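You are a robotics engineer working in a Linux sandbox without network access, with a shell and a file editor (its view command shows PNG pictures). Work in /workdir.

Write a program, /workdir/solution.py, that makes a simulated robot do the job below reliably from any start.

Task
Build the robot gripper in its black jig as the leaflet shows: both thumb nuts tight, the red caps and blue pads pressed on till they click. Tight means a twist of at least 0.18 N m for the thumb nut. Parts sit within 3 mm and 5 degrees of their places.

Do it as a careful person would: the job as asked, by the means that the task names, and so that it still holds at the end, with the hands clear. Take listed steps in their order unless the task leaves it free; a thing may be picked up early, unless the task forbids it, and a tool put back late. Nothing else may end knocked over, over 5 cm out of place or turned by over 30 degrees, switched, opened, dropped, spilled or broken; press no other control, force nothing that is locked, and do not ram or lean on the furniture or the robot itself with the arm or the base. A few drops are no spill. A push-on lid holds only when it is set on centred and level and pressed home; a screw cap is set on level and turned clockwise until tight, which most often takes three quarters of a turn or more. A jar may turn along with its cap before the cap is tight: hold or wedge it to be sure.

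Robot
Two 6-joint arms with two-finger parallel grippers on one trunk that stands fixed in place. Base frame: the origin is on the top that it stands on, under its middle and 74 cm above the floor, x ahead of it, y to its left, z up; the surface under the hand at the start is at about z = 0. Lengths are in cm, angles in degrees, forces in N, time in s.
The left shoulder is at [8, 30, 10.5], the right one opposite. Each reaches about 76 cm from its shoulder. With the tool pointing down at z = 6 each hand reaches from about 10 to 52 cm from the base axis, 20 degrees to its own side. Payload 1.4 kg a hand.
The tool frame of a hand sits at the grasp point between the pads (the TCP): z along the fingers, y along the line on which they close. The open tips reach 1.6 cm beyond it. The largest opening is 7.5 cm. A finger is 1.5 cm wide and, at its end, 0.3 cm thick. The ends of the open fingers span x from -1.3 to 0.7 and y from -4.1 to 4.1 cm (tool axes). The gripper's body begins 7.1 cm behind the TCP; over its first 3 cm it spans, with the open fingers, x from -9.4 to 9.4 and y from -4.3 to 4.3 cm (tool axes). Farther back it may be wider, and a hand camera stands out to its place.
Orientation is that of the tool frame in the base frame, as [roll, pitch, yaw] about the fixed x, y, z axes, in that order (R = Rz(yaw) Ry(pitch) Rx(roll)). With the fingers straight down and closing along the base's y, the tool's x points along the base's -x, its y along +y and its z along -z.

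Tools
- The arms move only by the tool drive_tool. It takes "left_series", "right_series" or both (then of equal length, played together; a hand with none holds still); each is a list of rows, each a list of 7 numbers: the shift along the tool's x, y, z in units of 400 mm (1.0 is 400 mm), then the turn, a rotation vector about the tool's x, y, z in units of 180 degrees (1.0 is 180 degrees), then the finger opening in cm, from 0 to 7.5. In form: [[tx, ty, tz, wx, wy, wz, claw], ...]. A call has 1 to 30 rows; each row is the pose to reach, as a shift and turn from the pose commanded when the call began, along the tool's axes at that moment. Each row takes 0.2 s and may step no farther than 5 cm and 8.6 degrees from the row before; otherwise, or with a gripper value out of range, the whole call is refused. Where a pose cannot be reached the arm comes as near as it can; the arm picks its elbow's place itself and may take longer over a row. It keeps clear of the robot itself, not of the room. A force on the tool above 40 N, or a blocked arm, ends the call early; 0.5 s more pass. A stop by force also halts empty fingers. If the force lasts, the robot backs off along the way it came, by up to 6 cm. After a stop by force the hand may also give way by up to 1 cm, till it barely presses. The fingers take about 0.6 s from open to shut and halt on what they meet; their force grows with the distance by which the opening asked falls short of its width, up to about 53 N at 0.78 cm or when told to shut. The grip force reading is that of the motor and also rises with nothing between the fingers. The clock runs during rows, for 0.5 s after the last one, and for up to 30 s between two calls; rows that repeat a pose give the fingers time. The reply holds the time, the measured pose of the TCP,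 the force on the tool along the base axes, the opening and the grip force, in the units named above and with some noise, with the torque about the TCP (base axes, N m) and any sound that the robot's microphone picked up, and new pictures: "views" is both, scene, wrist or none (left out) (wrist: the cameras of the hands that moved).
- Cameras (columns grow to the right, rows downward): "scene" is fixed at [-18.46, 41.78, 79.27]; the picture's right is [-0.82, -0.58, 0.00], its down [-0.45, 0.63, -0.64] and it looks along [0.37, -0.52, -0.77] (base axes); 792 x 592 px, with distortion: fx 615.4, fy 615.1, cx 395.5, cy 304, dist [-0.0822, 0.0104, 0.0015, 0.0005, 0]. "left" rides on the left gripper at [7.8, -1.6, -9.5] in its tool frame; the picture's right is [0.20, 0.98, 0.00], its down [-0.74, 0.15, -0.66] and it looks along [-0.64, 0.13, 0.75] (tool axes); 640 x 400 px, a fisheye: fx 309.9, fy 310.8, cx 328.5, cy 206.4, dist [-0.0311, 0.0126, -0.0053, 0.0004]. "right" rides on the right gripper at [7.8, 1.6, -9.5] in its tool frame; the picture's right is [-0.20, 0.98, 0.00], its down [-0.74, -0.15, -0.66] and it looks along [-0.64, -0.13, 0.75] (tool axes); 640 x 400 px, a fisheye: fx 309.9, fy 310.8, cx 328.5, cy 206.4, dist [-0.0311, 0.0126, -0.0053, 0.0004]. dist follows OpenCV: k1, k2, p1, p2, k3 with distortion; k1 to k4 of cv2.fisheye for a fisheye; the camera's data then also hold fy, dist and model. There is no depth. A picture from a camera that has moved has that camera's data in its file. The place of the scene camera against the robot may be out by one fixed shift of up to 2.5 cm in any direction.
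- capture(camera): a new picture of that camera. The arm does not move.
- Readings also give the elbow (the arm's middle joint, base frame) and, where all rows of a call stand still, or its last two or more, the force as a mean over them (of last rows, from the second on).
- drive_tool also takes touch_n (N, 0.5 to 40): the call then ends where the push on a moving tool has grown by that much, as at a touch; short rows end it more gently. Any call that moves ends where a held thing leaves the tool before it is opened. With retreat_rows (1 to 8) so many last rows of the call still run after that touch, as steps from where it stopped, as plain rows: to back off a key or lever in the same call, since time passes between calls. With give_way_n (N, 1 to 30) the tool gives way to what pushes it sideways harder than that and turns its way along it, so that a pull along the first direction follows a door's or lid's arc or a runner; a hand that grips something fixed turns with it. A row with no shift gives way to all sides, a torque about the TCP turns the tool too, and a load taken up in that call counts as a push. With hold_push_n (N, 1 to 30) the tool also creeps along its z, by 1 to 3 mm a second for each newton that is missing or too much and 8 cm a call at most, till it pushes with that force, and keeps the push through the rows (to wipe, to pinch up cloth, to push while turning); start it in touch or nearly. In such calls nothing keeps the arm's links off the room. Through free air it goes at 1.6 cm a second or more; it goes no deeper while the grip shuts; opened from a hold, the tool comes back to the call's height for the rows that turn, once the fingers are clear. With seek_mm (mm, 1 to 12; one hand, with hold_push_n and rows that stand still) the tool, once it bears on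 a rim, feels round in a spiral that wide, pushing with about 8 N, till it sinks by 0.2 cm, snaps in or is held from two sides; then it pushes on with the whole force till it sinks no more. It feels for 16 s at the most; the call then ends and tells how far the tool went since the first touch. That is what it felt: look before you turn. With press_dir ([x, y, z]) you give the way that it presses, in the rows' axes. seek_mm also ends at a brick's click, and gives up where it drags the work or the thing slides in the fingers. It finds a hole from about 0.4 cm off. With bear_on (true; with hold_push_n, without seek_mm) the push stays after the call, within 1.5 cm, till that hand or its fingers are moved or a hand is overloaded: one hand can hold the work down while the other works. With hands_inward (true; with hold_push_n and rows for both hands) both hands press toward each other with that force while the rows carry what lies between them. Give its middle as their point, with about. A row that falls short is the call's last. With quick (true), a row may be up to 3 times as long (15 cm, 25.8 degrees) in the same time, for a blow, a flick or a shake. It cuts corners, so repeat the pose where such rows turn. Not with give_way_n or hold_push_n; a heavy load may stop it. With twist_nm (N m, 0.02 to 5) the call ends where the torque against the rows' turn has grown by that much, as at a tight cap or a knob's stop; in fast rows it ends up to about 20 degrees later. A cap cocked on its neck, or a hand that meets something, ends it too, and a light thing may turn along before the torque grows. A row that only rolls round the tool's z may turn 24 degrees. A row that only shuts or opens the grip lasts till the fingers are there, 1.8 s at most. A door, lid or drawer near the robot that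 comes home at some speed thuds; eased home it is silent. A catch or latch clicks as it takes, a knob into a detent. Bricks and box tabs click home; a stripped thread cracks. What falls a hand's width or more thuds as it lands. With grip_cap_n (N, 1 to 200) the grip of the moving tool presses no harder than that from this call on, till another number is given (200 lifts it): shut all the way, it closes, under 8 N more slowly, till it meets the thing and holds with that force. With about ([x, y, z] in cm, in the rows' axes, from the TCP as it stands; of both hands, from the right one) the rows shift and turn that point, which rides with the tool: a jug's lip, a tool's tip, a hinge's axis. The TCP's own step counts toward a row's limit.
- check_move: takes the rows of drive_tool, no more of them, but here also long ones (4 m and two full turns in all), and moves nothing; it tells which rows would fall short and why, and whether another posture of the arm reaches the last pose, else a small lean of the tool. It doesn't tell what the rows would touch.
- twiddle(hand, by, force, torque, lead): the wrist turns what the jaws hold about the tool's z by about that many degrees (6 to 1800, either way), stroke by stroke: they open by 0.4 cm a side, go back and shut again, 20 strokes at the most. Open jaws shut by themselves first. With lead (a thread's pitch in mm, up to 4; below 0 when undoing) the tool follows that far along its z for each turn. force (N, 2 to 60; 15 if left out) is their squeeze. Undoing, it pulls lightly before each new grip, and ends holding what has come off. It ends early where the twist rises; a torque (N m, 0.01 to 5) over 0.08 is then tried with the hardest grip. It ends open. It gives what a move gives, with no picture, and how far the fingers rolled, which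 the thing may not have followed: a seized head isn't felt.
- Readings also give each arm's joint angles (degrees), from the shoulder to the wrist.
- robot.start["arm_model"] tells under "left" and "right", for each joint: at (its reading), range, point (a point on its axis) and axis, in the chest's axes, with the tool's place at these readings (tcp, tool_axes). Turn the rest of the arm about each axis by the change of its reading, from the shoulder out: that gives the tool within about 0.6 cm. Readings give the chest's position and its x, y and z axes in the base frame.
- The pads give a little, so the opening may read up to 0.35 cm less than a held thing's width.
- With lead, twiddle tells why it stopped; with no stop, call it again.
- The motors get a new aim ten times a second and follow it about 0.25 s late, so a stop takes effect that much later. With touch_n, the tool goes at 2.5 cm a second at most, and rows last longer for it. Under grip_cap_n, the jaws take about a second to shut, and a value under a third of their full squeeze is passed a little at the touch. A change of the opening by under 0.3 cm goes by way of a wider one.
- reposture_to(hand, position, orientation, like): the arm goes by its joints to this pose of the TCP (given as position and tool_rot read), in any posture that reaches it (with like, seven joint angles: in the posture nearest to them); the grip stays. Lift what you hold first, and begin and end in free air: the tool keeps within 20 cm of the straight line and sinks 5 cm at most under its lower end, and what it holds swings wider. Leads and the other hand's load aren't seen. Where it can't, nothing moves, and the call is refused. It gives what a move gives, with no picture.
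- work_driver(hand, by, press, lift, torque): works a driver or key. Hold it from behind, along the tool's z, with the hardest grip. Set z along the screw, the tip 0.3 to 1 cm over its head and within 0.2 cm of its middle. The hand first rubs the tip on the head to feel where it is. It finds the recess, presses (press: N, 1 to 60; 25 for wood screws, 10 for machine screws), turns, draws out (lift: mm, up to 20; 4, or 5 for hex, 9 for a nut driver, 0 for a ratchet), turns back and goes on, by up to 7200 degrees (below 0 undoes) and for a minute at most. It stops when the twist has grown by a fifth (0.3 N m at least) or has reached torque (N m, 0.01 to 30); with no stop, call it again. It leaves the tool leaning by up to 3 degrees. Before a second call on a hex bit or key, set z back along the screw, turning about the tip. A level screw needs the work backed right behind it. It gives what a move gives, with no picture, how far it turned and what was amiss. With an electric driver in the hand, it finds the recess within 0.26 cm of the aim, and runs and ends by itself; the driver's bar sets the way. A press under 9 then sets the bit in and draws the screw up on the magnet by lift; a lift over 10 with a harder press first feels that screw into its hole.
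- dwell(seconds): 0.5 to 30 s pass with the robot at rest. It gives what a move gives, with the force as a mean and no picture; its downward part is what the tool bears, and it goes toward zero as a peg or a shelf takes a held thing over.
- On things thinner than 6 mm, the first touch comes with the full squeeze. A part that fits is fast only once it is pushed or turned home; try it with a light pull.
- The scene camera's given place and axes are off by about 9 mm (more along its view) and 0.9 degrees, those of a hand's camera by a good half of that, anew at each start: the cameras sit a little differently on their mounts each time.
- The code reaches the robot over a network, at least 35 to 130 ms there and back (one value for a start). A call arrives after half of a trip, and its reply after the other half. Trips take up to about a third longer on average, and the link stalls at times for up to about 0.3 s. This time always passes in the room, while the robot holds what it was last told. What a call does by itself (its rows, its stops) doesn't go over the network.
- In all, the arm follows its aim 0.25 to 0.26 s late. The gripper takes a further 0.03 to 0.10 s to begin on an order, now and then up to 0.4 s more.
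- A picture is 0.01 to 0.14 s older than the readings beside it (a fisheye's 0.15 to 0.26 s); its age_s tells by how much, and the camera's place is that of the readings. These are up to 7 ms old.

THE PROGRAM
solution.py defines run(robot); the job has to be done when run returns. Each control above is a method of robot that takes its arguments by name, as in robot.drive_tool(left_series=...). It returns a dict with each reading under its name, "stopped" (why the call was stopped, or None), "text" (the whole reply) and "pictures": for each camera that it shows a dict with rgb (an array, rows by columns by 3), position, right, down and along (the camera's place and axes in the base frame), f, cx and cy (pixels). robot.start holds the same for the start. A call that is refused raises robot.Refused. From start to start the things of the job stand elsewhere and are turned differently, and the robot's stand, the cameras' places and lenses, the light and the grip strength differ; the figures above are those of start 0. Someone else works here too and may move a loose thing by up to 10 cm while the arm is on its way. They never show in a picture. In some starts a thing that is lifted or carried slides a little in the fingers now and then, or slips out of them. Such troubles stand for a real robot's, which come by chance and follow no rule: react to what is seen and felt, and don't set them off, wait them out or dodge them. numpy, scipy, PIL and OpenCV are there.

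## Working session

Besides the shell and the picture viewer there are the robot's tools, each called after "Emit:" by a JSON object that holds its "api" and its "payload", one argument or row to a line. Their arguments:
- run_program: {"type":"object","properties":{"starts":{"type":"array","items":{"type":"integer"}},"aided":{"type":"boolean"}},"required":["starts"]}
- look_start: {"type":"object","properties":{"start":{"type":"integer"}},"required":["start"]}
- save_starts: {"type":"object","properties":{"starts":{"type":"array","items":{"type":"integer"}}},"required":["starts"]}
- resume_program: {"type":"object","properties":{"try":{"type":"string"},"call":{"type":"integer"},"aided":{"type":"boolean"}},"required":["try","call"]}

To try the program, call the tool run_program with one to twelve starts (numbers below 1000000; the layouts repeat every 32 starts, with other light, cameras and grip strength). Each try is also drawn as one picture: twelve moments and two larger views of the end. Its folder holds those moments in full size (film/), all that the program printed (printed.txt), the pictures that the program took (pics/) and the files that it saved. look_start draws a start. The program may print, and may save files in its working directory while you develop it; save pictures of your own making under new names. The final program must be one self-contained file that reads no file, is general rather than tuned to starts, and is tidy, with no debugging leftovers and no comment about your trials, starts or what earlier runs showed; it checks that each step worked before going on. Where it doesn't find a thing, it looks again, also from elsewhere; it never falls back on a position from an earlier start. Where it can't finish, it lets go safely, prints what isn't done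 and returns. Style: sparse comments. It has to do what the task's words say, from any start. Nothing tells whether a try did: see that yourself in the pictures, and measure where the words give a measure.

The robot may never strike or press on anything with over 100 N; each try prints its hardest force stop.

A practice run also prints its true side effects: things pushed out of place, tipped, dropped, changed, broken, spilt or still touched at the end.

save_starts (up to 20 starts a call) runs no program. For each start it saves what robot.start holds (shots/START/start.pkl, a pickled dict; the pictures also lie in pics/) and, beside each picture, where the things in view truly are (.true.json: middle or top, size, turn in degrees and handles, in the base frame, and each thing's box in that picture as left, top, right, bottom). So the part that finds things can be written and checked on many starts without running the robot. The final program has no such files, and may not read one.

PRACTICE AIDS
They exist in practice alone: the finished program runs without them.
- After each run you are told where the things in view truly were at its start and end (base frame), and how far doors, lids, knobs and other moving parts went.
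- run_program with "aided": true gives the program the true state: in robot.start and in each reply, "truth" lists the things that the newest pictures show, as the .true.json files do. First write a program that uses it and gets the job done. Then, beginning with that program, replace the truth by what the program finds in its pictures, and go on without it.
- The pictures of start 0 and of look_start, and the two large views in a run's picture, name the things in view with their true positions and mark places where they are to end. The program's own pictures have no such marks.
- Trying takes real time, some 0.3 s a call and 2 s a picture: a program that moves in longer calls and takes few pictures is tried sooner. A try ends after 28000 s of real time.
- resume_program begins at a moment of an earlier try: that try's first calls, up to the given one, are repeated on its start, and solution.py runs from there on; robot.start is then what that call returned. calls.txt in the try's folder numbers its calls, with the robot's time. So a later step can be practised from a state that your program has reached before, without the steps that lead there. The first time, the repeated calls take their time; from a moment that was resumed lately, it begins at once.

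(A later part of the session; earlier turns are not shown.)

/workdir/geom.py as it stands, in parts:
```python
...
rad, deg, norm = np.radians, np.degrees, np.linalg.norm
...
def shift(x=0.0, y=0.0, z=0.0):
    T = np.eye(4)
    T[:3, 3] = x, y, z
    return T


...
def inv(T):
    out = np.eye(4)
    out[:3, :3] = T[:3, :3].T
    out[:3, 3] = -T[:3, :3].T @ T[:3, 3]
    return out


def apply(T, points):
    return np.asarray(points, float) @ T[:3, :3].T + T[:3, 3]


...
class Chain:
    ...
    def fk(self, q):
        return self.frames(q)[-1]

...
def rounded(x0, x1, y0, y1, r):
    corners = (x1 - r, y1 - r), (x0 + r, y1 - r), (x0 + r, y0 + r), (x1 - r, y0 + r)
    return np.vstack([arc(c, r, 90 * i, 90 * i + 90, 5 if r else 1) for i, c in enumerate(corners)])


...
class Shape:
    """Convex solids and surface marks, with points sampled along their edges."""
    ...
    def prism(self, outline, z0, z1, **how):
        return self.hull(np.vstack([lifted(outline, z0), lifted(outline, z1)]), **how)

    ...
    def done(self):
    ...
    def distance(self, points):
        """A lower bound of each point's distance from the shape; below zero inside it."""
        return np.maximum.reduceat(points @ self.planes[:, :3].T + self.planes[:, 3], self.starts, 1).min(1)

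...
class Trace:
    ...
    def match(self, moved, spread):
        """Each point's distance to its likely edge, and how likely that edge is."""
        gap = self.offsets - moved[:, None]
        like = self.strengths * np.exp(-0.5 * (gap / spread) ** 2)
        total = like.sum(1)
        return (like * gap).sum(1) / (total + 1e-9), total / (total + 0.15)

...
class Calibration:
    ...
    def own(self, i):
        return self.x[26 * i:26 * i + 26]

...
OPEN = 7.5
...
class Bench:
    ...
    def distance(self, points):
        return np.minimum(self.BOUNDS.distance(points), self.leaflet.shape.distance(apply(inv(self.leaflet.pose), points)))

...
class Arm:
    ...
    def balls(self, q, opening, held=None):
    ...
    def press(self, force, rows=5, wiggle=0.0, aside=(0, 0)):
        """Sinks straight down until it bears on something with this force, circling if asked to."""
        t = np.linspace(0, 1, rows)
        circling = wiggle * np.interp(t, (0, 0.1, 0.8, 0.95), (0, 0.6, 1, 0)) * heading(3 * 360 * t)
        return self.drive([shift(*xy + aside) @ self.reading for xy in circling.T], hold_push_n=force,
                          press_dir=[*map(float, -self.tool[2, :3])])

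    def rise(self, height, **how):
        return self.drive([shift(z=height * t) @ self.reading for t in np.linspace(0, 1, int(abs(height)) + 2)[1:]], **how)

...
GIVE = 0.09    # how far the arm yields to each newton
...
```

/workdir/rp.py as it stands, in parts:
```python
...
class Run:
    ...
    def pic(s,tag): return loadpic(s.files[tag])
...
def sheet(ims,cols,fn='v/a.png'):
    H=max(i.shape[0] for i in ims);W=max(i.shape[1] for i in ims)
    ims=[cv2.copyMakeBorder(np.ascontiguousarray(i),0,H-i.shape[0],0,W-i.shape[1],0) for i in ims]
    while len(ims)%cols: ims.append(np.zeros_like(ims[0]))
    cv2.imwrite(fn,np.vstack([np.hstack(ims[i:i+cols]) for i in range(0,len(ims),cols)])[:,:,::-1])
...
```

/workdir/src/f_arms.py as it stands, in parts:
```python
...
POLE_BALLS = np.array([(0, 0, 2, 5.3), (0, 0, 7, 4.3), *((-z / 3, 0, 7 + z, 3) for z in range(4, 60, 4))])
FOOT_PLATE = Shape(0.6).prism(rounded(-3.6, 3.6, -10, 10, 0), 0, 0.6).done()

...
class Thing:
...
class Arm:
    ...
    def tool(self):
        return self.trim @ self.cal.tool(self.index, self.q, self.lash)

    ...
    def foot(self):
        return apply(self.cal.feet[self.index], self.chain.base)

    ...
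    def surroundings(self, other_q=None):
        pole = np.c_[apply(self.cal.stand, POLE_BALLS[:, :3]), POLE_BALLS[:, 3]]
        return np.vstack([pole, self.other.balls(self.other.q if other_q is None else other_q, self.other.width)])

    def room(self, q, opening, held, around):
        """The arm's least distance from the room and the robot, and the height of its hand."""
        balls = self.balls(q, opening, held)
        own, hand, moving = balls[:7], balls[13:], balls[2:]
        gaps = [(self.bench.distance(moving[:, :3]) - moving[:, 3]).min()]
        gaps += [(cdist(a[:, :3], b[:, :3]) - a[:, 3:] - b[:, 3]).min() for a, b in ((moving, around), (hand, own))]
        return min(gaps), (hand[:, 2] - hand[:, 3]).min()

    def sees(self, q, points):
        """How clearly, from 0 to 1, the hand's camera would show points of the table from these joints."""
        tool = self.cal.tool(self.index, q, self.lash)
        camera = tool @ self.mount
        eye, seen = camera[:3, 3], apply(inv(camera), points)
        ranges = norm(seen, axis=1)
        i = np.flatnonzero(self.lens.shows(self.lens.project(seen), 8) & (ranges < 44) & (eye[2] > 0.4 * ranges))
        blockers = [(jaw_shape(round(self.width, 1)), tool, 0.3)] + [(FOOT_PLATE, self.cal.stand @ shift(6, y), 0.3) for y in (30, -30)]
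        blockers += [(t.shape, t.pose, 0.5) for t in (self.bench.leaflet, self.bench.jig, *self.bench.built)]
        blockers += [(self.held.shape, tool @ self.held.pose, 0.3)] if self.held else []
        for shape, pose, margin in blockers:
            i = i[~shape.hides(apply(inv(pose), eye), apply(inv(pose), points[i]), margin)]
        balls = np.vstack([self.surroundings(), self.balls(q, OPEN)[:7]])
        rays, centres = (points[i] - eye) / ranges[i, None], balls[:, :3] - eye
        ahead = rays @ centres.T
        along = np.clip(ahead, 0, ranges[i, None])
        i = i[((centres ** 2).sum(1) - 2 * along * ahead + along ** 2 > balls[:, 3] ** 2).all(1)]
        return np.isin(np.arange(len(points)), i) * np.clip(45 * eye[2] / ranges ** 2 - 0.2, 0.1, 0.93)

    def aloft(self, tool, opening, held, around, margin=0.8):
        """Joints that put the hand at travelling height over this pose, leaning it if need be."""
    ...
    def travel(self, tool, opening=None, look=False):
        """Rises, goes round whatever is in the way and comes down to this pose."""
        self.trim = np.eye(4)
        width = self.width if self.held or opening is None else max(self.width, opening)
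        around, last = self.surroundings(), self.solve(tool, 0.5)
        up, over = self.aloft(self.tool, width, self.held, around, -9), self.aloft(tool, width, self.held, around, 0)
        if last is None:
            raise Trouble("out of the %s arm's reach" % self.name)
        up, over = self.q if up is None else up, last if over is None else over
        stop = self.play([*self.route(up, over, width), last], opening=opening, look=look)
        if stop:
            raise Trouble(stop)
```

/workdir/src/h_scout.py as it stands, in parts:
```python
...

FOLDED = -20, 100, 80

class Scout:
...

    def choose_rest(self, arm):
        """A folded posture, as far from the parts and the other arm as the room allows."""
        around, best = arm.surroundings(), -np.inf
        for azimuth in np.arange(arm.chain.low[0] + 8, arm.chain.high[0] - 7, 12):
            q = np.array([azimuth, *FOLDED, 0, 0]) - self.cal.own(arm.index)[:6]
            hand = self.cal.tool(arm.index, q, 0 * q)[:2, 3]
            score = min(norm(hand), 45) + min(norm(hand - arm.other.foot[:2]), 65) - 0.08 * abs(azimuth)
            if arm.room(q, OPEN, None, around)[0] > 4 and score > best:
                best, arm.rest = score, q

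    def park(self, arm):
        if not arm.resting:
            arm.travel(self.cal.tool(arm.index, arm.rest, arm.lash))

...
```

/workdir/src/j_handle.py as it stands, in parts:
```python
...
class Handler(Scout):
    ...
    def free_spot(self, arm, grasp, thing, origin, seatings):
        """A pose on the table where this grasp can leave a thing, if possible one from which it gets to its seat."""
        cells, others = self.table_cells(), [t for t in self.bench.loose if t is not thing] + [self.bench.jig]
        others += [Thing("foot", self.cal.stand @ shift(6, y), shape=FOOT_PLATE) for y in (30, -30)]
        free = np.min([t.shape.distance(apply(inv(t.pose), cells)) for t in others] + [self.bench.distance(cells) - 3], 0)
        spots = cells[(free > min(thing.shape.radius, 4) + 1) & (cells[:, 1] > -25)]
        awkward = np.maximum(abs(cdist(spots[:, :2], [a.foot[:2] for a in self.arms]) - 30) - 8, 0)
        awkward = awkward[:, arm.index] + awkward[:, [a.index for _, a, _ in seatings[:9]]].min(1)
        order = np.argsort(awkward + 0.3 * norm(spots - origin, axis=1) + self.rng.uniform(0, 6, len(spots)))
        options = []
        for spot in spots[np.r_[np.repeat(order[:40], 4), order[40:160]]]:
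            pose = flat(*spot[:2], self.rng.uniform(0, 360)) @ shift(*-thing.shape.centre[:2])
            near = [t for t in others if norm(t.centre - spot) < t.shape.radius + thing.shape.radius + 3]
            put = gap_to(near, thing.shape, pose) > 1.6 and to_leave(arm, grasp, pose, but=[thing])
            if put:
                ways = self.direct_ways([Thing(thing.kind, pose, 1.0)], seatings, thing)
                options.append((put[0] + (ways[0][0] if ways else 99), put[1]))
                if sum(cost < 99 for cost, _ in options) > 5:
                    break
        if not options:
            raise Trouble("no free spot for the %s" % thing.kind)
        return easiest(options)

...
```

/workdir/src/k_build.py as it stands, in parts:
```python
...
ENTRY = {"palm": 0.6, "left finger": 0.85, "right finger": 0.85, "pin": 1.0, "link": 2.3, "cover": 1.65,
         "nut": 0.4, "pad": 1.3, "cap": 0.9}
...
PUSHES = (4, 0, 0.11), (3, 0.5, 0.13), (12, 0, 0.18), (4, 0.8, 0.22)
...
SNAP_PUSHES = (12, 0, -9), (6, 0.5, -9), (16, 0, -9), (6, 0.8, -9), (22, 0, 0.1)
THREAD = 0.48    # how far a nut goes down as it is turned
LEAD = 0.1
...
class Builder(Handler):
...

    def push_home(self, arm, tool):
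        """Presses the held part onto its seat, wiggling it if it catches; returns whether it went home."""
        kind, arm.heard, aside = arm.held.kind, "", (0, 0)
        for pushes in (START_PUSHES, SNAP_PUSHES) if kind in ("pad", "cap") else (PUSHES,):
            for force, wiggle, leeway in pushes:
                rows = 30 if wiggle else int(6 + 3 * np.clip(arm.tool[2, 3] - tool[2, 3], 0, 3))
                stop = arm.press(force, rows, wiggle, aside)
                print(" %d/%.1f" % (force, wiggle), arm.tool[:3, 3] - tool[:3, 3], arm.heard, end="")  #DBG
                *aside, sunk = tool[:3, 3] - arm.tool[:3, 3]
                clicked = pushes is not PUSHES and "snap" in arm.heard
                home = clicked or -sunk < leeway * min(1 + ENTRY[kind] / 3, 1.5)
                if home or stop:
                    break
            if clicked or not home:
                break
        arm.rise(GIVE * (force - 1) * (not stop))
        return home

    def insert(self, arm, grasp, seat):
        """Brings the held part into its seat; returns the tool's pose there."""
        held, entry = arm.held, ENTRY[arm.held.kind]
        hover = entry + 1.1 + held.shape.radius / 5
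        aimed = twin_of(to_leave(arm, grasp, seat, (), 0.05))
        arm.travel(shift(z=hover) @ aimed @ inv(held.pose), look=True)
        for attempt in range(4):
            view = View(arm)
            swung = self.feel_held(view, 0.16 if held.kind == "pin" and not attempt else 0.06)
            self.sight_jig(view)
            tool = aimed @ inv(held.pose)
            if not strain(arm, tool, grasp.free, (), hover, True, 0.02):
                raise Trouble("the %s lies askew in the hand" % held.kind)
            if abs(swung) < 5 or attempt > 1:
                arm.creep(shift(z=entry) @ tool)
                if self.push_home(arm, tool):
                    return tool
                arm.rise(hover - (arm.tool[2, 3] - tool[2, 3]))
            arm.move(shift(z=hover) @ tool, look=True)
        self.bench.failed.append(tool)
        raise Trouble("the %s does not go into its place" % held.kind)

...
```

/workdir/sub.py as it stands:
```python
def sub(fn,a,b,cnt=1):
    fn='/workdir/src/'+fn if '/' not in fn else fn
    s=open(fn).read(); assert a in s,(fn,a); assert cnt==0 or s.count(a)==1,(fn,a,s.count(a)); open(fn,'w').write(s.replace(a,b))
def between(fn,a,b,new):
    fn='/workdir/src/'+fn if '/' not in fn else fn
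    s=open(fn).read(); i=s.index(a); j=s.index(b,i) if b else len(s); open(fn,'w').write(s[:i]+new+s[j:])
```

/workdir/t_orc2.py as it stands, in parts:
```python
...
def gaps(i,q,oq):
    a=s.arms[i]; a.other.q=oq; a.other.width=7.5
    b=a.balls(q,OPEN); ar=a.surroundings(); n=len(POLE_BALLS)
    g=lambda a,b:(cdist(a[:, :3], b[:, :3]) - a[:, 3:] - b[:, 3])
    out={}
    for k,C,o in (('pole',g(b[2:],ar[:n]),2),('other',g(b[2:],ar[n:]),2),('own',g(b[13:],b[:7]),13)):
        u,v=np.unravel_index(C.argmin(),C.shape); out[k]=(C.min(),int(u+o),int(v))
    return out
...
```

```bash
cd /workdir && cat > t_orc3.py <<'E'
import io,contextlib
with contextlib.redirect_stdout(io.StringIO()): from t_orc2 import *
for i,way,oq,k,why,t in res:
    if k and k>8 and 'body' in why:
        g=gaps(i,way[k-1],oq); m=min(v[0] for v in g.values())
        if m>1.5:
            T=s.arms[i].chain.fk(way[k-1]); tips=apply(T,[(0,4,1.45),(0,-4,1.45)])
            print(i,'%.1f'%m,tips.ravel())
E
python t_orc3.py
```

```text
0 1.6 [ 15.3 -25.1   2.9   9.5 -19.7   4.4]
0 2.7 [ 16.9 -18.6   0.9  11.5 -24.4   1.8]
0 1.6 [  6.1 -19.3  -1.1   9.7 -26.2   0.8]
0 3.2 [ 10.4 -15.7   0.2  10.1 -23.7   1.3]
0 6.4 [  9.2 -11.2   2.6   7.9 -19.1   3.6]
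0 2.1 [ 16.8 -16.7   3.6  11.  -22.1   4.2]
0 1.6 [20.3 20.  -0.1 13.9 24.7  0.3]
0 2.4 [ 16.9 -21.4   0.4  10.1 -24.6   3.2]
0 2.1 [15.9 15.9  4.   9.2 20.3  4.4]
0 2.0 [ 15.  -14.7   1.9   9.2 -20.1   2.9]
0 1.5 [  9.1 -17.2   3.1   9.7 -25.1   4.4]
0 2.9 [ 14.  -13.8   3.4   7.7 -18.6   4.5]
0 2.5 [ 8.8 41.2  1.9 10.4 49.   2.4]
0 2.6 [ 20.6 -17.5   1.   14.5 -12.8  -1.2]
0 1.7 [ 15.7 -15.6   3.3  10.6 -21.7   3.5]
0 3.3 [ 12.8 -13.    3.7   9.6 -20.3   4.3]
0 1.5 [ 14.2 -19.3   2.2  10.1 -25.7   4.8]
0 4.3 [ 12.7 -12.   -0.4   6.9 -17.2   1.5]
0 1.7 [ 17.4 -19.    4.7  10.4 -22.7   5.1]
1 3.9 [ 6.9 17.3  1.3 11.5 10.8  1.2]
1 2.2 [ -1.2 -37.5   2.8  -5.1 -44.4   1.9]
1 1.9 [ 11.7 -11.6   5.3   9.  -19.1   4.6]
1 3.9 [ 9.7 21.7  2.2 13.6 14.8  0.7]
1 1.9 [10.7 20.5  2.1 15.4 14.   2.7]
1 2.8 [13.5 22.8  0.5 19.6 17.7  1. ]
1 2.5 [ 7.8 17.8  1.  15.2 15.2 -0.6]
1 4.8 [ 5.5 20.5  6.   8.7 13.6  3.5]
1 1.8 [ 8.7 19.1  4.6 16.4 21.3  5.2]
0 3.7 [ 12.5 -12.1  -0.9   6.5 -16.9   1.5]
0 1.7 [ 25.3 -19.2  -0.1  25.6 -27.1   1.2]
0 1.7 [16.6 42.8  0.9 10.8 37.6  2.6]
0 2.2 [ 20.2 -23.5   0.4  13.1 -27.3   1. ]
0 4.4 [ 16.6 -18.1   3.   10.3 -22.3   5.7]
0 2.2 [ 5.6 48.9  3.6  3.9 41.1  4. ]
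0 4.7 [ 2.1 49.  -0.9  6.8 42.6 -0.3]
0 1.7 [ 19.8 -29.3  -1.7  13.2 -33.    1.1]
0 2.2 [16.4 16.5  2.2  9.8 20.9  3.7]
0 3.2 [  9.5 -15.8   3.7  10.8 -23.6   5.1]
```

```bash
cd /workdir && cat > t_orc3.py <<'E'
import io,contextlib
with contextlib.redirect_stdout(io.StringIO()): from t_orc2 import *
for h in (2,3,4,5):
  P=Shape(0.6).prism(rounded(-3.6, 3.6, -10, 10, 0), -5, h).done(); v=[];w=[]
  for i,way,oq,k,why,t in res:
    if k and k>8 and 'body' in why:
        f=lambda q:min((P.distance((b:=s.arms[i].balls(q,OPEN)[13:])[:,:3]-(6,y,0))-b[:,3]).min() for y in (30,-30))
        g=gaps(i,way[k-1],oq); m=min(v[0] for v in g.values())
        if m>1.0: v.append(min(f(way[k-1]),m))
        w.append(f(way[k-2]))
  print(h,np.sort(v)[::2],'passed',np.sort(w)[:40:4])
E
python t_orc3.py
```

```text
2 [-0.5  0.1  0.6  0.8  1.1  1.1  1.2  1.2  1.2  1.3  1.4  1.4  1.5  1.5  1.5  1.6  1.6  1.7  1.8  1.9  2.1  2.2  2.5  3.5] passed [0.2 0.7 0.9 1.  1.1 1.3 1.4 1.5 1.6 1.6]
3 [-0.5 -0.2  0.1  0.2  0.4  0.4  0.5  0.6  0.7  0.8  0.9  1.   1.1  1.2  1.2  1.2  1.3  1.3  1.4  1.5  1.5  1.6  1.9  2.5] passed [-0.   0.4  0.5  0.7  0.8  0.9  0.9  0.9  1.   1. ]
4 [-0.9 -0.4 -0.2 -0.1 -0.   0.1  0.1  0.2  0.3  0.3  0.3  0.4  0.5  0.6  0.6  0.7  0.8  0.9  1.   1.1  1.1  1.2  1.4  1.5] passed [-0.7  0.1  0.3  0.3  0.4  0.5  0.6  0.6  0.7  0.8]
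5 [-1.5 -0.6 -0.5 -0.4 -0.2 -0.1 -0.1 -0.   0.   0.1  0.1  0.1  0.1  0.3  0.3  0.4  0.4  0.5  0.5  0.5  0.6  0.8  0.8  0.9] passed [-0.7 -0.1  0.1  0.1  0.2  0.3  0.3  0.4  0.4  0.5]
```

```bash
cd /workdir && cp -r src src_bak4 && python - <<'E'
from sub import *
sub('src/f_arms.py','FOOT_PLATE = Shape(0.6).prism(rounded(-3.6, 3.6, -10, 10, 0), 0, 0.6).done()',
 'FEET = Shape(0.6).prism(rounded(2.4, 9.6, 20, 40, 0), -9, 0.6).prism(rounded(2.4, 9.6, -40, -20, 0), -9, 0.6).done()')
sub('src/f_arms.py','''        return np.vstack([pole, self.other.balls(self.other.q if other_q is None else other_q, self.other.width)])
''','''        other = self.other.balls(self.other.q if other_q is None else other_q, self.other.width)
        other[4:7, 3] += 1, 2.5, 3    # the controller gives the elbow a wide berth
        return np.vstack([pole, other])
''')
sub('src/f_arms.py','''        gaps = [(self.bench.distance(moving[:, :3]) - moving[:, 3]).min()]
''','''        gaps = [(self.bench.distance(moving[:, :3]) - moving[:, 3]).min(),
                (FEET.distance(apply(inv(self.cal.stand), hand[:, :3]) - (0, 0, 4.2)) - hand[:, 3]).min()]
''')
sub('src/f_arms.py','''tool, 0.3)] + [(FOOT_PLATE, self.cal.stand @ shift(6, y), 0.3) for y in (30, -30)]''','''tool, 0.3), (FEET, self.cal.stand, 0.3)]''')
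sub('src/j_handle.py','''        others += [Thing("foot", self.cal.stand @ shift(6, y), shape=FOOT_PLATE) for y in (30, -30)]
''','''        others.append(Thing("feet", self.cal.stand, shape=FEET))
''')
sub('src/f_arms.py','''        up, over = self.aloft(self.tool, width, self.held, around, -9), self.aloft(tool, width, self.held, around, 0)
''','''        margin = min(self.room(self.q, width, self.held, around)[0] - 0.5, 0)
        up, over = self.aloft(self.tool, width, self.held, around, margin), self.aloft(tool, width, self.held, around, 0)
''')
between('src/h_scout.py','    def choose_rest(self, arm):','    def park(self, arm):','''    def choose_rest(self, arm):
        """A folded posture, as far from the parts and the other arm as the room allows."""
        around, best = arm.surroundings(), -np.inf
        for azimuth, fold in product(np.arange(arm.chain.low[0] + 8, arm.chain.high[0] - 7, 12), (FOLDED, UPRIGHT)):
            q = np.array([azimuth, *fold, 0, 0]) - self.cal.own(arm.index)[:6]
            hand, elbow = self.cal.tool(arm.index, q, 0 * q)[:2, 3], arm.balls(q, OPEN)[6, :2]
            away = min(norm(hand - arm.other.foot[:2]), 65) + min(norm(elbow - arm.other.foot[:2]), 63)
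            score = min(norm(hand), 45) + away - 0.08 * abs(azimuth)
            if arm.room(q, OPEN, None, around)[0] > 4 and score > best:
                best, arm.rest = score, q

''')
sub('src/h_scout.py','FOLDED = -20, 100, 80','FOLDED, UPRIGHT = (-20, 100, 80), (4, 82, 80)')
E
cat sub.py; grep -n "" runs/020_start237/dbg.txt | cut -c1-700 | sed -n 14,40p
```

```text
def sub(fn,a,b,cnt=1):
    fn='/workdir/src/'+fn if '/' not in fn else fn
    s=open(fn).read(); assert a in s,(fn,a); assert cnt==0 or s.count(a)==1,(fn,a,s.count(a)); open(fn,'w').write(s.replace(a,b))
def between(fn,a,b,new):
    fn='/workdir/src/'+fn if '/' not in fn else fn
    s=open(fn).read(); i=s.index(a); j=s.index(b,i) if b else len(s); open(fn,'w').write(s[:i]+new+s[j:])
14:link right p0 r0 s0 w1.6 [  5. -13.] seen 0.67 0.75 touch -0.06 width 1.52 held 0.75 0.76 [ 0.03 -0.08 -1.63] jig 0.83 creep [-0.02 -0.08  0.09] creep [ 0.   -0.02  0.06] 4/0.0 [-0.03  0.01  0.07]  jig 0.81 check 0.80 0.81 95 [-0.02 -0.02 -0.14]  @320
15:link right p-15 r0 s0 w1.6 [ 2. 16.] seen 0.72 0.81 touch 0.01 width 1.52 held 0.76 0.78 [ 0.08  0.09 -0.54] jig 0.83
16:  put down [-17.  -6.] held 0.72 0.77 [-0.02  0.03 -0.82] TROUBLE the link lies askew in the hand
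17:link right p0 r0 s0 w1.6 [-17.  -6.] seen 0.71 0.80 touch 0.01 width 1.52 held 0.75 0.74 [ 0.03 -0.08 -0.14] jig 0.84 creep [ 0.07 -0.05 -0.1 ] creep [ 0.08 -0.07  0.11] creep [-0.03  0.05  0.18] 4/0.0 [-0.05  0.06  0.  ]  jig 0.83 check 0.80 0.80 84 [ 0.03  0.02 -0.33]  @374
18:cover left p15 r0 s0 w5.0 [-31.  21.] seen 0.73 0.81 touch -0.06 width 4.96 held 0.80 0.80 [-0.09 -0.07 -0.13] jig 0.79 creep [-0.05 -0.08 -0.08] creep [-0.09  0.01 -0.08] 4/0.0 [-0.07  0.02 -0.03]  jig 0.78 check 0.79 0.79 158 [-0.08  0.01 -0.02]  @406
19:nut left p22 r0 s0 w2.5 [-32.  -1.] seen 0.72 0.81 touch 0.02 width 2.39 held 0.77 0.78 [ 0.03 -0.05 -0.54] jig 0.80 creep [-0.02 -0.11  0.03] creep [-0.01 -0.02  0.01] 4/0.0 [0.12 0.05 0.29]  3/0.5 [0.38 0.13 0.19]  12/0.0 [0.4  0.07 0.16]  jig 0.81 check 0.42 0.42 49 [ 0.08 -0.04  0.13] [ 0.03 -0.05  0.05  0.42  0.08  0.19] TROUBLE the jaws missed the nut
20:nut left p22 r0 s0 w2.5 [-44.   4.] seen 0.68 0.77 touch 0.08 width 2.36 held 0.76 0.75 [-0.11 -0.05 -0.24] jig 0.81 creep [ 0.06 -0.09  0.48] creep [ 0.05 -0.04  0.52] 4/0.0 [ 0.05 -0.08  0.84]  3/0.5 [0.16 0.05 0.84]  12/0.0 [0.24 0.01 0.77]  4/0.8 [ 0.3  -0.06  0.79]  held 0.77 0.79 [ 0.01 -0.02 -0.2 ] jig 0.80 creep [ 0.11 -0.05  0.17] creep [0.01 0.05 0.19] 4/0.0 [0.03 0.06 0.54]  3/0.5 [ 0.68  0.35 -0.13]  jig 0.80 check 0.28 0.45 49 [-0.02 -0.17 -0.05] [ 0.07 -0.11  0.32  0.88  0.79 -0.18] TROUBLE the jaws missed the nut
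21:nut right p0 r0 s0 w2.5 [14. -3.] TROUBLE the nut is not where it was
22:nut right p0 r0 s0 w2.5 [14. -3.] TROUBLE the nut is not where it was
23:nut right p0 r0 s0 w2.5 [14. -3.] TROUBLE the nut is not where it was TROUBLE no nut is to be found
24:nut right p0 r0 s0 w2.5 [14. -3.] TROUBLE the nut is not where it was
25:nut right p0 r0 s0 w2.5 [14. -3.] TROUBLE the nut is not where it was
26:nut right p0 r0 s0 w2.5 [14. -3.] TROUBLE the nut is not where it was
27:nut right p0 r0 s0 w2.5 [14. -3.] TROUBLE the nut is not where it was
28:nut right p0 r0 s0 w2.5 [14. -3.] TROUBLE the nut is not where it was TROUBLE no nut is to be found TROUBLE no nut is to be found
29:nut right p0 r0 s0 w2.5 [14. -2.] TROUBLE the nut is not where it was
30:RESULT GAVE UP ('nut', 0) the nut is not where it was
```

```bash
cd /workdir && grep -h "^nut" runs/01[78]_*/dbg.txt runs/020_*/dbg.txt | grep creep | sed -E 's/seen.*width [0-9.]+//; s/ jig [0-9.]+//g; s/r0 s0 w2.5 \[[^]]*\]//; s/creep.*creep/cc/; s/  +/ /g; s/ @.*//; s/held [0-9.]+ [0-9.]+//' | cut -c1-200
```

```text
nut right p0  [-0.04 -0.03 -0.48] creep [ 0.03 -0.01 0.12] 4/0.0 [0.02 0.01 0.05] check 0.82 0.82 51 [ 0.02 -0.01 0.03]
nut right p0  [ 0.01 -0.06 -0.53] creep [ 0.02 -0.05 0.13] 4/0.0 [-0.05 0.05 0.06] check 0.78 0.78 51 [-0.03 0.04 0.01]
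nut left p15  [ 0.02 -0.01 -0.27] cc [0.07 0.03 0.26] 4/0.0 [-0.06 -0.05 0.06] check 0.77 0.78 50 [0.01 0.01 0.07]
nut left p22  [ 0.08 -0.06 -0.79] cc [0.01 0.03 0.18] 4/0.0 [-0.03 -0.01 0.09] check 0.79 0.81 49 [0.05 0.03 0.01]
nut left p22  [ 0.04 -0.02 -0.38] creep [0.02 0.01 0.24] 4/0.0 [-0.13 -0.04 0.11] check 0.79 0.81 49 [-0.02 0.01 -0.02]
nut left p15  [ 0.04 -0.05 -0.52] creep [ 0.02 -0.02 -0. ] 4/0.0 [-0.06 -0.04 0.03] check 0.82 0.83 50 [ 0.03 -0.02 -0.08]
nut left p0  [-0.01 -0.03 -0.36] cc [-0.09 0.03 0.05] 4/0.0 [-0.09 0.01 -0.05] check 0.79 0.79 51 [-0.05 -0.04 0.06]
nut left p0  [ 0.01 -0.02 -0.25] creep [0.06 0.02 0.12] 4/0.0 [-0.01 -0.04 0.11] check 0.72 0.73 51 [-0.07 0.01 0.02]
nut right p0  [ 0.11 -0.01 -0.48] cc [-0.04 0.02 0.12] 4/0.0 [-0.06 -0.04 0. ] check 0.79 0.79 51 [-0.04 0.01 -0.05]
nut right p0  [ 0.03 -0.05 -0.47] creep [ 0.04 -0. -0.15] 4/0.0 [-0.01 0.01 0. ] check 0.78 0.79 51 [ 0.01 0.01 -0.02]
nut right p0  [ 0.04 -0.02 -0.42] creep [0.01 0.07 0.09] 4/0.0 [0. 0.01 0.05] check 0.79 0.80 51 [ 0.01 -0. 0.06]
nut right p0  [ 0.02 -0.05 -0.43] creep [0. 0.06 0.13] 4/0.0 [ 0.02 0.05 -0.04] check 0.79 0.80 51 [0.02 0.01 0.05]
nut left p0  [-0.01 -0.02 -0.24] cc [-0.03 0.03 0.12] 4/0.0 [-0.02 0.02 0.07] check 0.75 0.75 51 [0.02 0.02 0.04]
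nut left p0  [ 0.01 -0.01 -0.33] creep [ 0.04 -0.03 0.2 ] 4/0.0 [ 0.02 -0.04 0.02] check 0.72 0.74 51 [ 0.04 -0.01 -0.09]
nut left p22  [ 0.05 -0.02 -0.45] cc [-0.07 -0.04 -0.3 ] 4/0.0 [-0.08 -0.05 0.03] check 0.80 0.81 50 [-0.02 -0.03 0.01]
nut left p15  [ 0.14 0. -0.56] cc [0.02 0.01 0.1 ] 4/0.0 [-0.04 -0.03 0.04] check 0.81 0.82 50 [ 0.05 -0.02 -0.06]
nut left p0  [-0.03 -0.02 -0.27] cc [ 0.07 -0.02 0.12] 4/0.0 [0.1 0.06 0.07] check 0.76 0.78 51 [ 0.04 0.02 -0.1 ]
nut left p22  [ 0.06 -0.04 -0.68] creep [-0.04 -0.01 0.04] 4/0.0 [ 0.01 -0.02 0.11] check 0.77 0.79 49 [0.04 0.06 0.03]
nut left p0  [ 0.03 -0.02 -0.38] creep [-0. -0.06 0.09] 4/0.0 [-0.02 -0.04 0.05] check 0.77 0.78 51 [-0.02 -0.04 -0.01]
nut left p0  [ 0.01 -0.03 -0.36] cc [-0.03 -0. 0.19] 4/0.0 [-0.02 -0.01 0.05] check 0.79 0.80 51 [-0.01 0.02 0.04]
nut right p0  [-0.04 -0.02 -0.4 ] creep [-0. 0. 0.07] 4/0.0 [0.05 0.01 0.1 ] check 0.77 0.77 51 [0.02 0.02 0.07]
nut left p30  [-0.06 -0.06 -0.53] creep [-0.02 0.01 0.01] 4/0.0 [-0.02 -0.04 0.07] check 0.79 0.81 48 [ 0.06 -0.04 0.03]
nut right p0  [-0.04 -0.05 -0.43] creep [0.04 0.04 0.07] 4/0.0 [0.04 0.03 0.09] check 0.80 0.80 51 [0.03 0.04 0.02]
nut right p0  [ 0.03 -0.02 -0.57] cc [-0.02 0. 0.12] 4/0.0 [-0.02 0. 0.09] check 0.79 0.80 51 [-0.01 0.02 -0.03]
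nut right p0  [-0. -0.04 -0.39] creep [-0. -0.06 0.05] 4/0.0 [-0.03 -0.02 0.09] check 0.81 0.81 51 [-0. 0.01 -0.05]
nut right p0  [ 0.12 0.04 -0.39] cc [-0.05 0.02 0.17] 4/0.0 [-0.03 0.01 0.13] 3/0.5 [-0.03 -0.04 0.14] check 0.75 0.76 51 [0.01 0.04 0.03]
nut left p15  [ 0.13 0.08 -0.21] cc [0.04 0.05 0.19] 4/0.0 [-0.03 0.01 0.43] 3/0.5 [ 0.01 -0.13 0.08] check 0.79 0.80 50 [0.04 0.05 0.11]
nut left p8  [ 0.04 -0.02 -0.5 ] creep [0.02 0.02 0.19] 4/0.0 [ 0. -0.07 0.12] check 0.81 0.82 51 [ 0.01 -0.04 0.04]
nut right p15  [ 0.12 0.01 -0.52] creep [ 0. -0.03 0.05] 4/0.0 [ 0.05 -0.13 0.1 ] check 0.78 0.79 50 [-0. -0.07 -0.06]
nut left p15  [ 0.1 0.01 -0.48] cc [-0.02 0.04 0.41] 4/0.0 [-0.09 -0.01 0.16] 3/0.5 [-0.09 -0.01 0.13] check 0.82 0.83 50 [ 0.07 -0.02 0. ]
nut right p0  [-0.06 -0.04 -0.27] creep [0.05 0.01 0.02] 4/0.0 [ 0.01 -0.01 -0. ] check 0.77 0.77 51 [ 0.01 -0.02 0.06]
nut left p0  [ 0.08 0.02 -0.3 ] cc [-0. -0.05 0.04] 4/0.0 [ 0.05 -0. 0.05] check 0.78 0.79 51 [-0. 0. 0.08]
nut right p0  [ 0.01 -0.02 -0.27] cc [-0.04 -0.01 0.2 ] 4/0.0 [-0.01 0. 0.06] check 0.80 0.81 51 [-0.01 0.01 0. ]
nut right p0  [ 0.07 0.07 -0.09] creep [0.02 0.06 0.07] 4/0.0 [-0.02 -0.03 0.07] check 0.77 0.78 51 [ 0.05 -0.04 0.04]
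nut left p0  [ 0. -0.05 -0.31] cc [0.01 0. 0.23] 4/0.0 [ 0.02 -0.05 -0.04] check 0.75 0.76 51 [-0.01 -0.01 -0.03]
nut left p0  [ 0.07 -0.03 -0.42] creep [ 0.05 -0.02 0.06] 4/0.0 [ 0.02 -0.02 0.01] check 0.71 0.73 51 [0.01 0.01 0.05]
nut right p15  [ 0.02 -0.05 -0.62] creep [-0.01 0.06 0.11] 4/0.0 [ 0.01 -0.04 0.06] check 0.77 0.79 49 [-0.06 0.04 -0.02]
nut left p-15  [ 0.04 0.04 -0.19] cc [-0.01 0.07 0.25] 4/0.0 [-0.03 0.05 0.1 ] check 0.64 0.63 51 [-0.05 0.07 -0.01]
nut right p0  [ 0.04 -0.01 -0.44] cc [ 0.01 -0.09 0.1 ] 4/0.0 [ 0.01 -0.03 0.03] check 0.78 0.79 51 [ 0.02 -0.03 0.01]
nut right p22  [-0.08 -0.08 -0.69] cc [-0. -0.02 -0.01] 4/0.0 [ 0.01 -0.11 0.14] 3/0.5 [-0.03 -0.15 0.09] check 0.73 0.78 49 [ 0.01 -0. -0.02]
nut left p0  [ 0.04 0.03 -0.28] creep [0.03 0.05 0.12] 4/0.0 [0.02 0.04 0.04] check 0.76 0.77 51 [ 0.02 -0.03 -0.02]
nut left p0  [-0.08 -0.02 -0.2 ] cc [0.06 0.02 0.14] 4/0.0 [-0.02 -0.02 0.1 ] check 0.74 0.74 51 [0. 0.03 0.03]
nut right p0  [-0.02 -0.05 -0.51] creep [-0.01 0.02 0.12] 4/0.0 [-0.03 0.04 0. ] check 0.74 0.75 51 [-0.02 -0.01 0.03]
nut right p0  [ 0.04 0.04 -0.28] cc [-0.03 0.06 0.25] 4/0.0 [ 0.03 -0.08 0.06] check 0.77 0.78 51 [ 0.01 -0.05 0.04]
nut left p15  [ 0.05 -0.02 -0.32] cc [-0.05 -0.01 -0.28] 4/0.0 [-0.08 -0.02 0.1 ] check 0.79 0.80 50 [-0.02 0.01 0.05]
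nut left p8  [-0.03 -0.07 -0.58] creep [0.06 0. 0.13] 4/0.0 [ 0.05 -0.05 0.05] check 0.80 0.81 51 [0.03 0.02 0.12]
nut left p22  [ 0.03 -0.05 -0.54] cc [-0.01 -0.02 0.01] 4/0.0 [0.12 0.05 0.29] 3/0.5 [0.38 0.13 0.19] 12/0.0 [0.4 0.07 0.16] check 0.42 0.42 49 [ 0.08 -0.04 0.13] [ 0.03 -0.05 0.05 0.42 0.08 0.19] TRO
nut left p22  [-0.11 -0.05 -0.24] cc [0.01 0.05 0.19] 4/0.0 [0.03 0.06 0.54] 3/0.5 [ 0.68 0.35 -0.13] check 0.28 0.45 49 [-0.02 -0.17 -0.05] [ 0.07 -0.11 0.32 0.88 0.79 -0.18] TROUBLE the jaws missed 
nut right p15  [-0.11 -0.13 -0.75] creep [ 0.06 -0. 0.06] 4/0.0 [-0.02 -0.06 0.08] check 0.77 0.78 50 [ 0.02 -0.03 -0.05]
nut left p15  [ 0.16 0.04 -0.47] creep [-0.01 -0.04 0.08] 4/0.0 [-0.03 -0.07 0.08] check 0.78 0.79 50 [ 0.06 -0.03 0.05]
nut left p8  [ 0.04 0.01 -0.24] creep [0.03 0.02 0.15] 4/0.0 [-0.09 -0.06 0.06] check 0.77 0.78 51 [-0.05 -0.03 0.12]
nut left p15  [ 0.01 -0.05 -0.62] cc [0.04 0.04 0.24] 4/0.0 [-0.04 0. 0.05] check 0.81 0.82 50 [ 0. -0.02 0.01]
nut left p0  [ 0.03 -0.01 -0.43] cc [-0.06 -0.07 0.07] 4/0.0 [-0. -0.03 0. ] check 0.77 0.78 51 [ 0.04 -0.04 -0.07]
nut left p0  [-0.05 -0.01 -0.26] creep [-0.03 0.03 -0.03] 4/0.0 [0.03 0.05 0.1 ] check 0.78 0.79 51 [-0.03 0.05 0.04]
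```

```bash
cd /workdir && cat > t_push.py <<'E'
import re,glob,numpy as np,sys
from collections import defaultdict
D=defaultdict(list)
for f in sum((glob.glob('runs/%s_*/dbg.txt'%p) for p in sys.argv[1:]),[]):
    txt=open(f).read().replace('\n   [',' [')
    for line in txt.splitlines():
        kind=re.match(r'(left finger|right finger|\w+)',line)
        if not kind: continue
        for m in re.finditer(r'((?: \d+/\d\.\d \[[^]]*\] ?(?:heard: \w+)*)+)(.*?)(?= \d+/\d\.\d|$)',line):
            P=[(a,np.array(b.split(),float)) for a,b in re.findall(r'(\d+/\d\.\d) \[([^]]*)\]',m.group(1))]
            c=re.match(r' *(?:jig \S+|NOJIG) check (\S+) (\S+)',m.group(2))
            out='retry' if not c else 'good' if float(c.group(1))>max(.45,float(c.group(2))-.1) or 'snap' in m.group(1) else 'BAD'
            D[kind.group(1).split()[-1]].append((out,P,f[5:17]))
for k,v in D.items():
    g=[np.hypot(*P[-1][1][:2]) for o,P,_ in v if o=='good']
    print(k,len(v),'first',sum(len(P)==1+(k in('pad','cap')) and o=='good' for o,P,_ in v),'xy good',np.sort(g)[-8:].round(2))
    for o,P,f in v:
        if o!='good' or len(P)>1+(k in('pad','cap')) and '-v' in sys.argv: print('   ',o,f,' '.join('%s(%.2f %.2f)'%(a,np.hypot(*p[:2]),p[2]) for a,p in P))
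E
python t_push.py 017 018 020 -v
```

```text
palm 31 first 27 xy good [0.08 0.09 0.09 0.09 0.09 0.09 0.1  0.1 ]
    good 018_start22/ 4/0.0(0.11 0.50) 3/0.5(0.09 -0.11)
    good 018_start21/ 4/0.0(0.03 0.44) 3/0.5(0.10 0.13)
    BAD 020_start235 4/0.0(0.12 0.22) 3/0.5(0.41 0.17) 12/0.0(0.44 0.12)
    retry 020_start224 4/0.0(0.14 0.49) 3/0.5(0.33 0.39) 12/0.0(0.30 0.29) 4/0.8(0.35 0.30)
finger 57 first 54 xy good [0.07 0.09 0.09 0.09 0.09 0.1  0.1  0.13]
    retry 017_start4/d 4/0.0(0.20 0.80) 3/0.5(0.57 0.71) 12/0.0(0.60 0.66) 4/0.8(0.67 0.67)
    good 018_start19/ 4/0.0(0.06 0.24) 3/0.5(0.13 0.15)
    good 018_start10/ 4/0.0(0.01 0.20) 3/0.5(0.04 0.18) 12/0.0(0.06 0.15)
pin 113 first 105 xy good [0.11 0.11 0.13 0.13 0.13 0.13 0.13 0.16]
    good 018_start18/ 4/0.0(0.04 0.72) 3/0.5(0.04 -0.19)
    good 018_start10/ 4/0.0(0.07 0.77) 3/0.5(0.01 -0.16)
    retry 018_start27/ 4/0.0(0.25 0.95) 3/0.5(0.37 0.88) 12/0.0(0.42 0.79) 4/0.8(0.48 0.86)
    good 020_start227 4/0.0(0.03 0.77) 3/0.5(0.07 -0.23)
    good 020_start237 4/0.0(0.02 0.75) 3/0.5(0.01 -0.21)
    good 020_start244 4/0.0(0.05 0.84) 3/0.5(0.05 -0.17)
    good 020_start233 4/0.0(0.03 0.20) 3/0.5(0.10 -0.10)
    good 020_start233 4/0.0(0.04 0.86) 3/0.5(0.07 -0.17)
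link 114 first 105 xy good [0.11 0.11 0.12 0.12 0.12 0.13 0.14 0.19]
    good 017_start4/d 4/0.0(0.04 0.26) 3/0.5(0.04 0.18)
    good 017_start6/d 4/0.0(0.04 1.81) 3/0.5(0.06 0.00)
    good 017_start1/d 4/0.0(0.09 0.26) 3/0.5(0.12 0.14)
    good 018_start18/ 4/0.0(0.06 1.67) 3/0.5(0.11 0.01)
    good 018_start16/ 4/0.0(0.09 2.18) 3/0.5(0.07 -0.00)
    good 018_start13/ 4/0.0(0.09 2.02) 3/0.5(0.06 -0.08)
    retry 018_start14/ 4/0.0(0.13 1.88) 3/0.5(0.15 1.75) 12/0.0(0.11 1.65) 4/0.8(0.21 1.71)
    good 020_start224 4/0.0(0.10 0.23) 3/0.5(0.19 0.19)
    retry 020_start248 4/0.0(0.26 2.06) 3/0.5(0.40 1.97) 12/0.0(0.39 1.75) 4/0.8(0.42 1.79)
cover 27 first 27 xy good [0.08 0.08 0.09 0.1  0.1  0.12 0.12 0.16]
nut 55 first 48 xy good [0.09 0.09 0.11 0.12 0.13 0.14 0.14 0.15]
    good 018_start22/ 4/0.0(0.09 0.16) 3/0.5(0.09 0.13)
    good 018_start21/ 4/0.0(0.03 0.43) 3/0.5(0.13 0.08)
    good 018_start19/ 4/0.0(0.03 0.13) 3/0.5(0.05 0.14)
    BAD 020_start237 4/0.0(0.13 0.29) 3/0.5(0.40 0.19) 12/0.0(0.41 0.16)
    retry 020_start237 4/0.0(0.09 0.84) 3/0.5(0.17 0.84) 12/0.0(0.24 0.77) 4/0.8(0.31 0.79)
    BAD 020_start237 4/0.0(0.07 0.54) 3/0.5(0.76 -0.13)
    good 020_start226 4/0.0(0.11 0.14) 3/0.5(0.15 0.09)
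pad 55 first 5 xy good [0.08 0.09 0.1  0.1  0.11 0.11 0.11 0.12]
    retry 018_start18/ 4/0.0(0.12 1.43) 12/0.0(0.26 1.41) 6/0.5(0.60 1.42) 16/0.0(0.79 1.35) 6/0.8(1.11 1.43) 22/0.0(1.41 1.27)
    retry 018_start18/ 4/0.0(0.24 1.40) 12/0.0(0.44 1.27) 6/0.5(0.63 1.31) 16/0.0(0.76 1.26) 6/0.8(1.00 1.31) 22/0.0(1.21 1.17)
    retry 018_start21/ 4/0.0(0.20 1.41) 12/0.0(0.18 1.27) 6/0.5(0.19 1.22) 16/0.0(0.24 1.11) 6/0.8(0.33 1.20) 22/0.0(0.33 1.06)
    retry 020_start248 4/0.0(0.12 1.32) 3/0.5(0.31 1.23) 9/0.0(0.38 1.23) 4/0.8(0.57 1.23)
    retry 020_start247 4/0.0(0.21 1.37) 3/0.5(0.23 1.34) 9/0.0(0.26 1.32) 4/0.8(0.36 1.32)
cap 99 first 97 xy good [0.14 0.14 0.14 0.15 0.15 0.16 0.2  0.24]
    good 017_start8/d 4/0.0(0.09 0.60) 12/0.0(0.08 -0.08) 6/0.5(0.06 -0.12)
    good 018_start14/ 4/0.0(0.11 0.92) 12/0.0(0.26 0.08) 6/0.5(0.24 -0.04)
```

```bash
cd /workdir && grep -c LOST runs/01[6-9]_*/dbg.txt runs/020_*/dbg.txt | grep -v ":0"; grep -h -B1 -A2 LOST runs/01[6-9]_*/dbg.txt runs/020_*/dbg.txt | cut -c1-250; cat calls.py
```

```text
runs/016_start10/dbg.txt:1
runs/017_start1/dbg.txt:2
runs/018_start10/dbg.txt:1
runs/020_start224/dbg.txt:1
runs/020_start239/dbg.txt:2
   [stop stopped in row 9 (left hand): the held thing left the tool; the commanded pose is now the measured one]
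   [LOST [ -2.9  -16.36   0.  ] 12.769506736859178 0.0 ] TROUBLE the palm slipped out of the hand
palm left p0 r0 s0 w5.0 [-18. -24.] seen 0.55 0.64 touch -0.05 width 4.97 held 0.63 0.62 [ 0.07 -0.07 -0.6 ] jig 0.80 creep [-0.05  0.03  0.16] 4/0 [-0.   -0.01  0.  ]  jig 0.71 check 0.67 293 [ 0.02 -0.02  0.03 -0.11 -0.45  0.25] @72
RESULT ~^^^^^^^^^^^^^^^^^^^^^^^^^^^^^^^^^^^^
--
left finger right p8 r0 s0 w1.6 [-23.  12.] seen 0.67 0.75 touch -0.09 width 1.54
   [LOST [-22.02  10.53   0.  ] 5.80816862811264 0.0 ] TROUBLE the left finger slipped out of the hand
left finger right p15 r0 s0 w1.6 [-22.  14.] seen 0.67 0.75 touch -0.08 width 1.54
   [stop stopped in row 3 (right hand): the held thing left the tool; the commanded pose is now the measured one]
   [LOST [-22.14  11.87   0.  ] 7.668591834532765 0.0 ] TROUBLE the left finger slipped out of the hand
left finger right p22 r0 s0 w1.6 [-23.  16.] seen 0.65 0.73 touch -0.05 width 1.54 held 0.73 0.73 [-0.09 -0.29 -0.15] jig 0.83 creep [-0.01 -0.06  0.07] 4/0.0 [-0.04 -0.01  0.03]  jig 0.83 check 0.74 0.74 239 [-0.04 -0.02  0.12]  @105
right finger right p0 r0 s0 w1.6 [-11. -25.] seen 0.63 0.71 touch 0.11 width 1.54 held 0.68 0.68 [0.03 0.04 0.33] jig 0.85 creep [0.04 0.03 0.1 ] 4/0.0 [0.04 0.01 0.01]  jig 0.85 check 0.71 0.70 266 [ 0.01 -0.01 -0.05]  @125
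--
   [stop stopped in row 4 (left hand): the held thing left the tool; the commanded pose is now the measured one]
   [LOST [-46.96   6.18   0.  ] 5.454814184639529 0.0 ] TROUBLE the cover slipped out of the hand
cover left p0 r0 s0 w5.0 [-45.   5.] seen 0.72 0.81 touch -0.02 width 4.94
  put down [-42.  21.] held 0.77 0.77 [-0.14 -0.01 -0.59]
--
   [stop stopped in row 7 (right hand): the held thing left the tool; the commanded pose is now the measured one]
   [LOST [-21.34   9.92   0.  ] 10.851469805250527 0.0 ] TROUBLE the right finger slipped out of the hand
right finger right p-8 r0 s0 w1.6 [-23.   7.] seen 0.53 0.61 touch 0.03 width 1.54 held 0.38 0.65 [ 0.05  0.31 -6.93] jig 0.85 held 0.68 0.68 [ 0.03 -0.02  0.2 ] jig 0.85 creep [-0.01  0.02  0.23] 4/0.0 [-0.05 -0.01 -0.02]  jig 0.85 check 0.70 0.70 2
pin right p0 r0 s0 w0.8 [23.  5.] seen 0.68 0.77 pin 0.75 width 0.67 held 0.57 0.56 [-0.    0.01  0.27] jig 0.85 creep [ 0.02  0.01 -0.05] 4/0.0 [-0.01  0.06 -0.12]  jig 0.85 check 0.68 0.71 26 [-0.02 -0.02 -0.01]  @167
--
   [stop stopped in row 9 (left hand): the held thing left the tool; the commanded pose is now the measured one]
   [LOST [-21.24   5.31   0.  ] 12.20157507569129 0.0 heard: thud] TROUBLE the palm slipped out of the hand
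palm left p0 r0 s0 w5.0 [-25.   6.] seen 0.64 0.72 touch -0.03 width 4.97 held 0.68 0.68 [-0.02  0.01  0.19] jig 0.84 creep [-0.04 -0.04  0.14] 4/0.0 [ 0.07  0.05 -0.06]  jig 0.85 check 0.69 0.69 260 [0.01 0.06 0.06]  @66
left finger left p-8 r0 s0 w0.8 [-31.  24.] seen 0.57 0.67 width 0.70
--
left finger left p0 r0 s0 w1.6 [-35.   6.] seen 0.57 0.65 touch -0.01 width 1.54
   [LOST [-10.63   7.37   0.  ] 6.038608873529187 0.0 ] TROUBLE the left finger slipped out of the hand TROUBLE no left finger is to be found TROUBLE no left finger is to be found TROUBLE no left finger is to be found TROUBLE no left finger is to be 
RESULT GAVE UP ('left finger', 0) no left finger is to be found
# calls.py run a b [t]: list calls a..b
from rp import *
r=Run(sys.argv[1]); a,b=int(sys.argv[2]),int(sys.argv[3])
for n,name,kw,rep,t in r.log['calls'][a-1:b]:
    h='left' if 'left_series' in kw else 'right'
    rows=kw.get(h+'_series',[])
    if name!='drive_tool': print(n,name,kw); continue
    print(n,h[0],len(rows),{k:v for k,v in kw.items() if k not in ('left_series','right_series','views','press_dir')},kw['views'][0],'t%.1f'%rep['time'],np.array(rep[h+'_position']),'F',np.array(rep[h+'_contact_force']),'w',rep[h+'_grip_width'],'%.1fs'%t,rep['stopped'] or '')
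    if len(sys.argv)>4: print('     ',[l for l in rep['text'].splitlines() if not l.startswith(('left_','right_','chest','time'))])
```

```bash
cd /workdir && python - <<'E'
from sub import *
between('src/k_build.py','    def push_home(self, arm, tool):','    def insert(self','''    def push_home(self, arm, tool):
        """Presses the held part onto its seat, wiggling it if it catches; returns whether it went home."""
        kind, arm.heard, aside = arm.held.kind, "", (0, 0)
        for pushes in (START_PUSHES, SNAP_PUSHES) if kind in ("pad", "cap") else (PUSHES,):
            for force, wiggle, leeway in pushes:
                rows = 30 if wiggle else int(6 + 3 * np.clip(arm.tool[2, 3] - tool[2, 3], 0, 3))
                stop = arm.press(force, rows, wiggle, aside)
                print(" %d/%.1f" % (force, wiggle), arm.tool[:3, 3] - tool[:3, 3], arm.heard, end="")  #DBG
                *aside, sunk = tool[:3, 3] - arm.tool[:3, 3]
                clicked = pushes is not PUSHES and "snap" in arm.heard
                astray = norm(aside) > ASTRAY * (1 + (pushes is SNAP_PUSHES))
                home = clicked or not astray and -sunk < leeway * min(1 + ENTRY[kind] / 3, 1.5)
                if home or stop or astray:
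                    break
            if clicked or not home:
                break
        arm.rise(GIVE * (force - 1) * (not stop))
        return home

''')
sub('src/k_build.py','THREAD = 0.48 ','ASTRAY = 0.27    # a hand that is pushed this far aside has missed the seat\nTHREAD = 0.48 ')
E
python - <<'E'
from rp import *
r=Run('020_start239'); print(len(r.log['views']), [v[0] for v in r.log['views']][30:70])
tags=[v[0] for v in r.log['views'] if v[0][0]>103][:6]
sheet([r.pic(t)['rgb'] for t in tags],3)
E
```

```text
291 [(57, 'left'), (66, 'left'), (68, 'left'), (81, 'left'), (88, 'left'), (105, 'left'), (106, 'left'), (107, 'left'), (108, 'left'), (110, 'left'), (111, 'left'), (112, 'left'), (113, 'left'), (114, 'left'), (115, 'left'), (116, 'left'), (117, 'left'), (118, 'left'), (119, 'left'), (121, 'right'), (122, 'right'), (123, 'right'), (124, 'right'), (125, 'right'), (127, 'left'), (128, 'left'), (129, 'left'), (130, 'left'), (132, 'left'), (133, 'left'), (134, 'left'), (135, 'left'), (136, 'left'), (137, 'left'), (138, 'left'), (139, 'left'), (140, 'left'), (141, 'left'), (144, 'right'), (145, 'right')]
```

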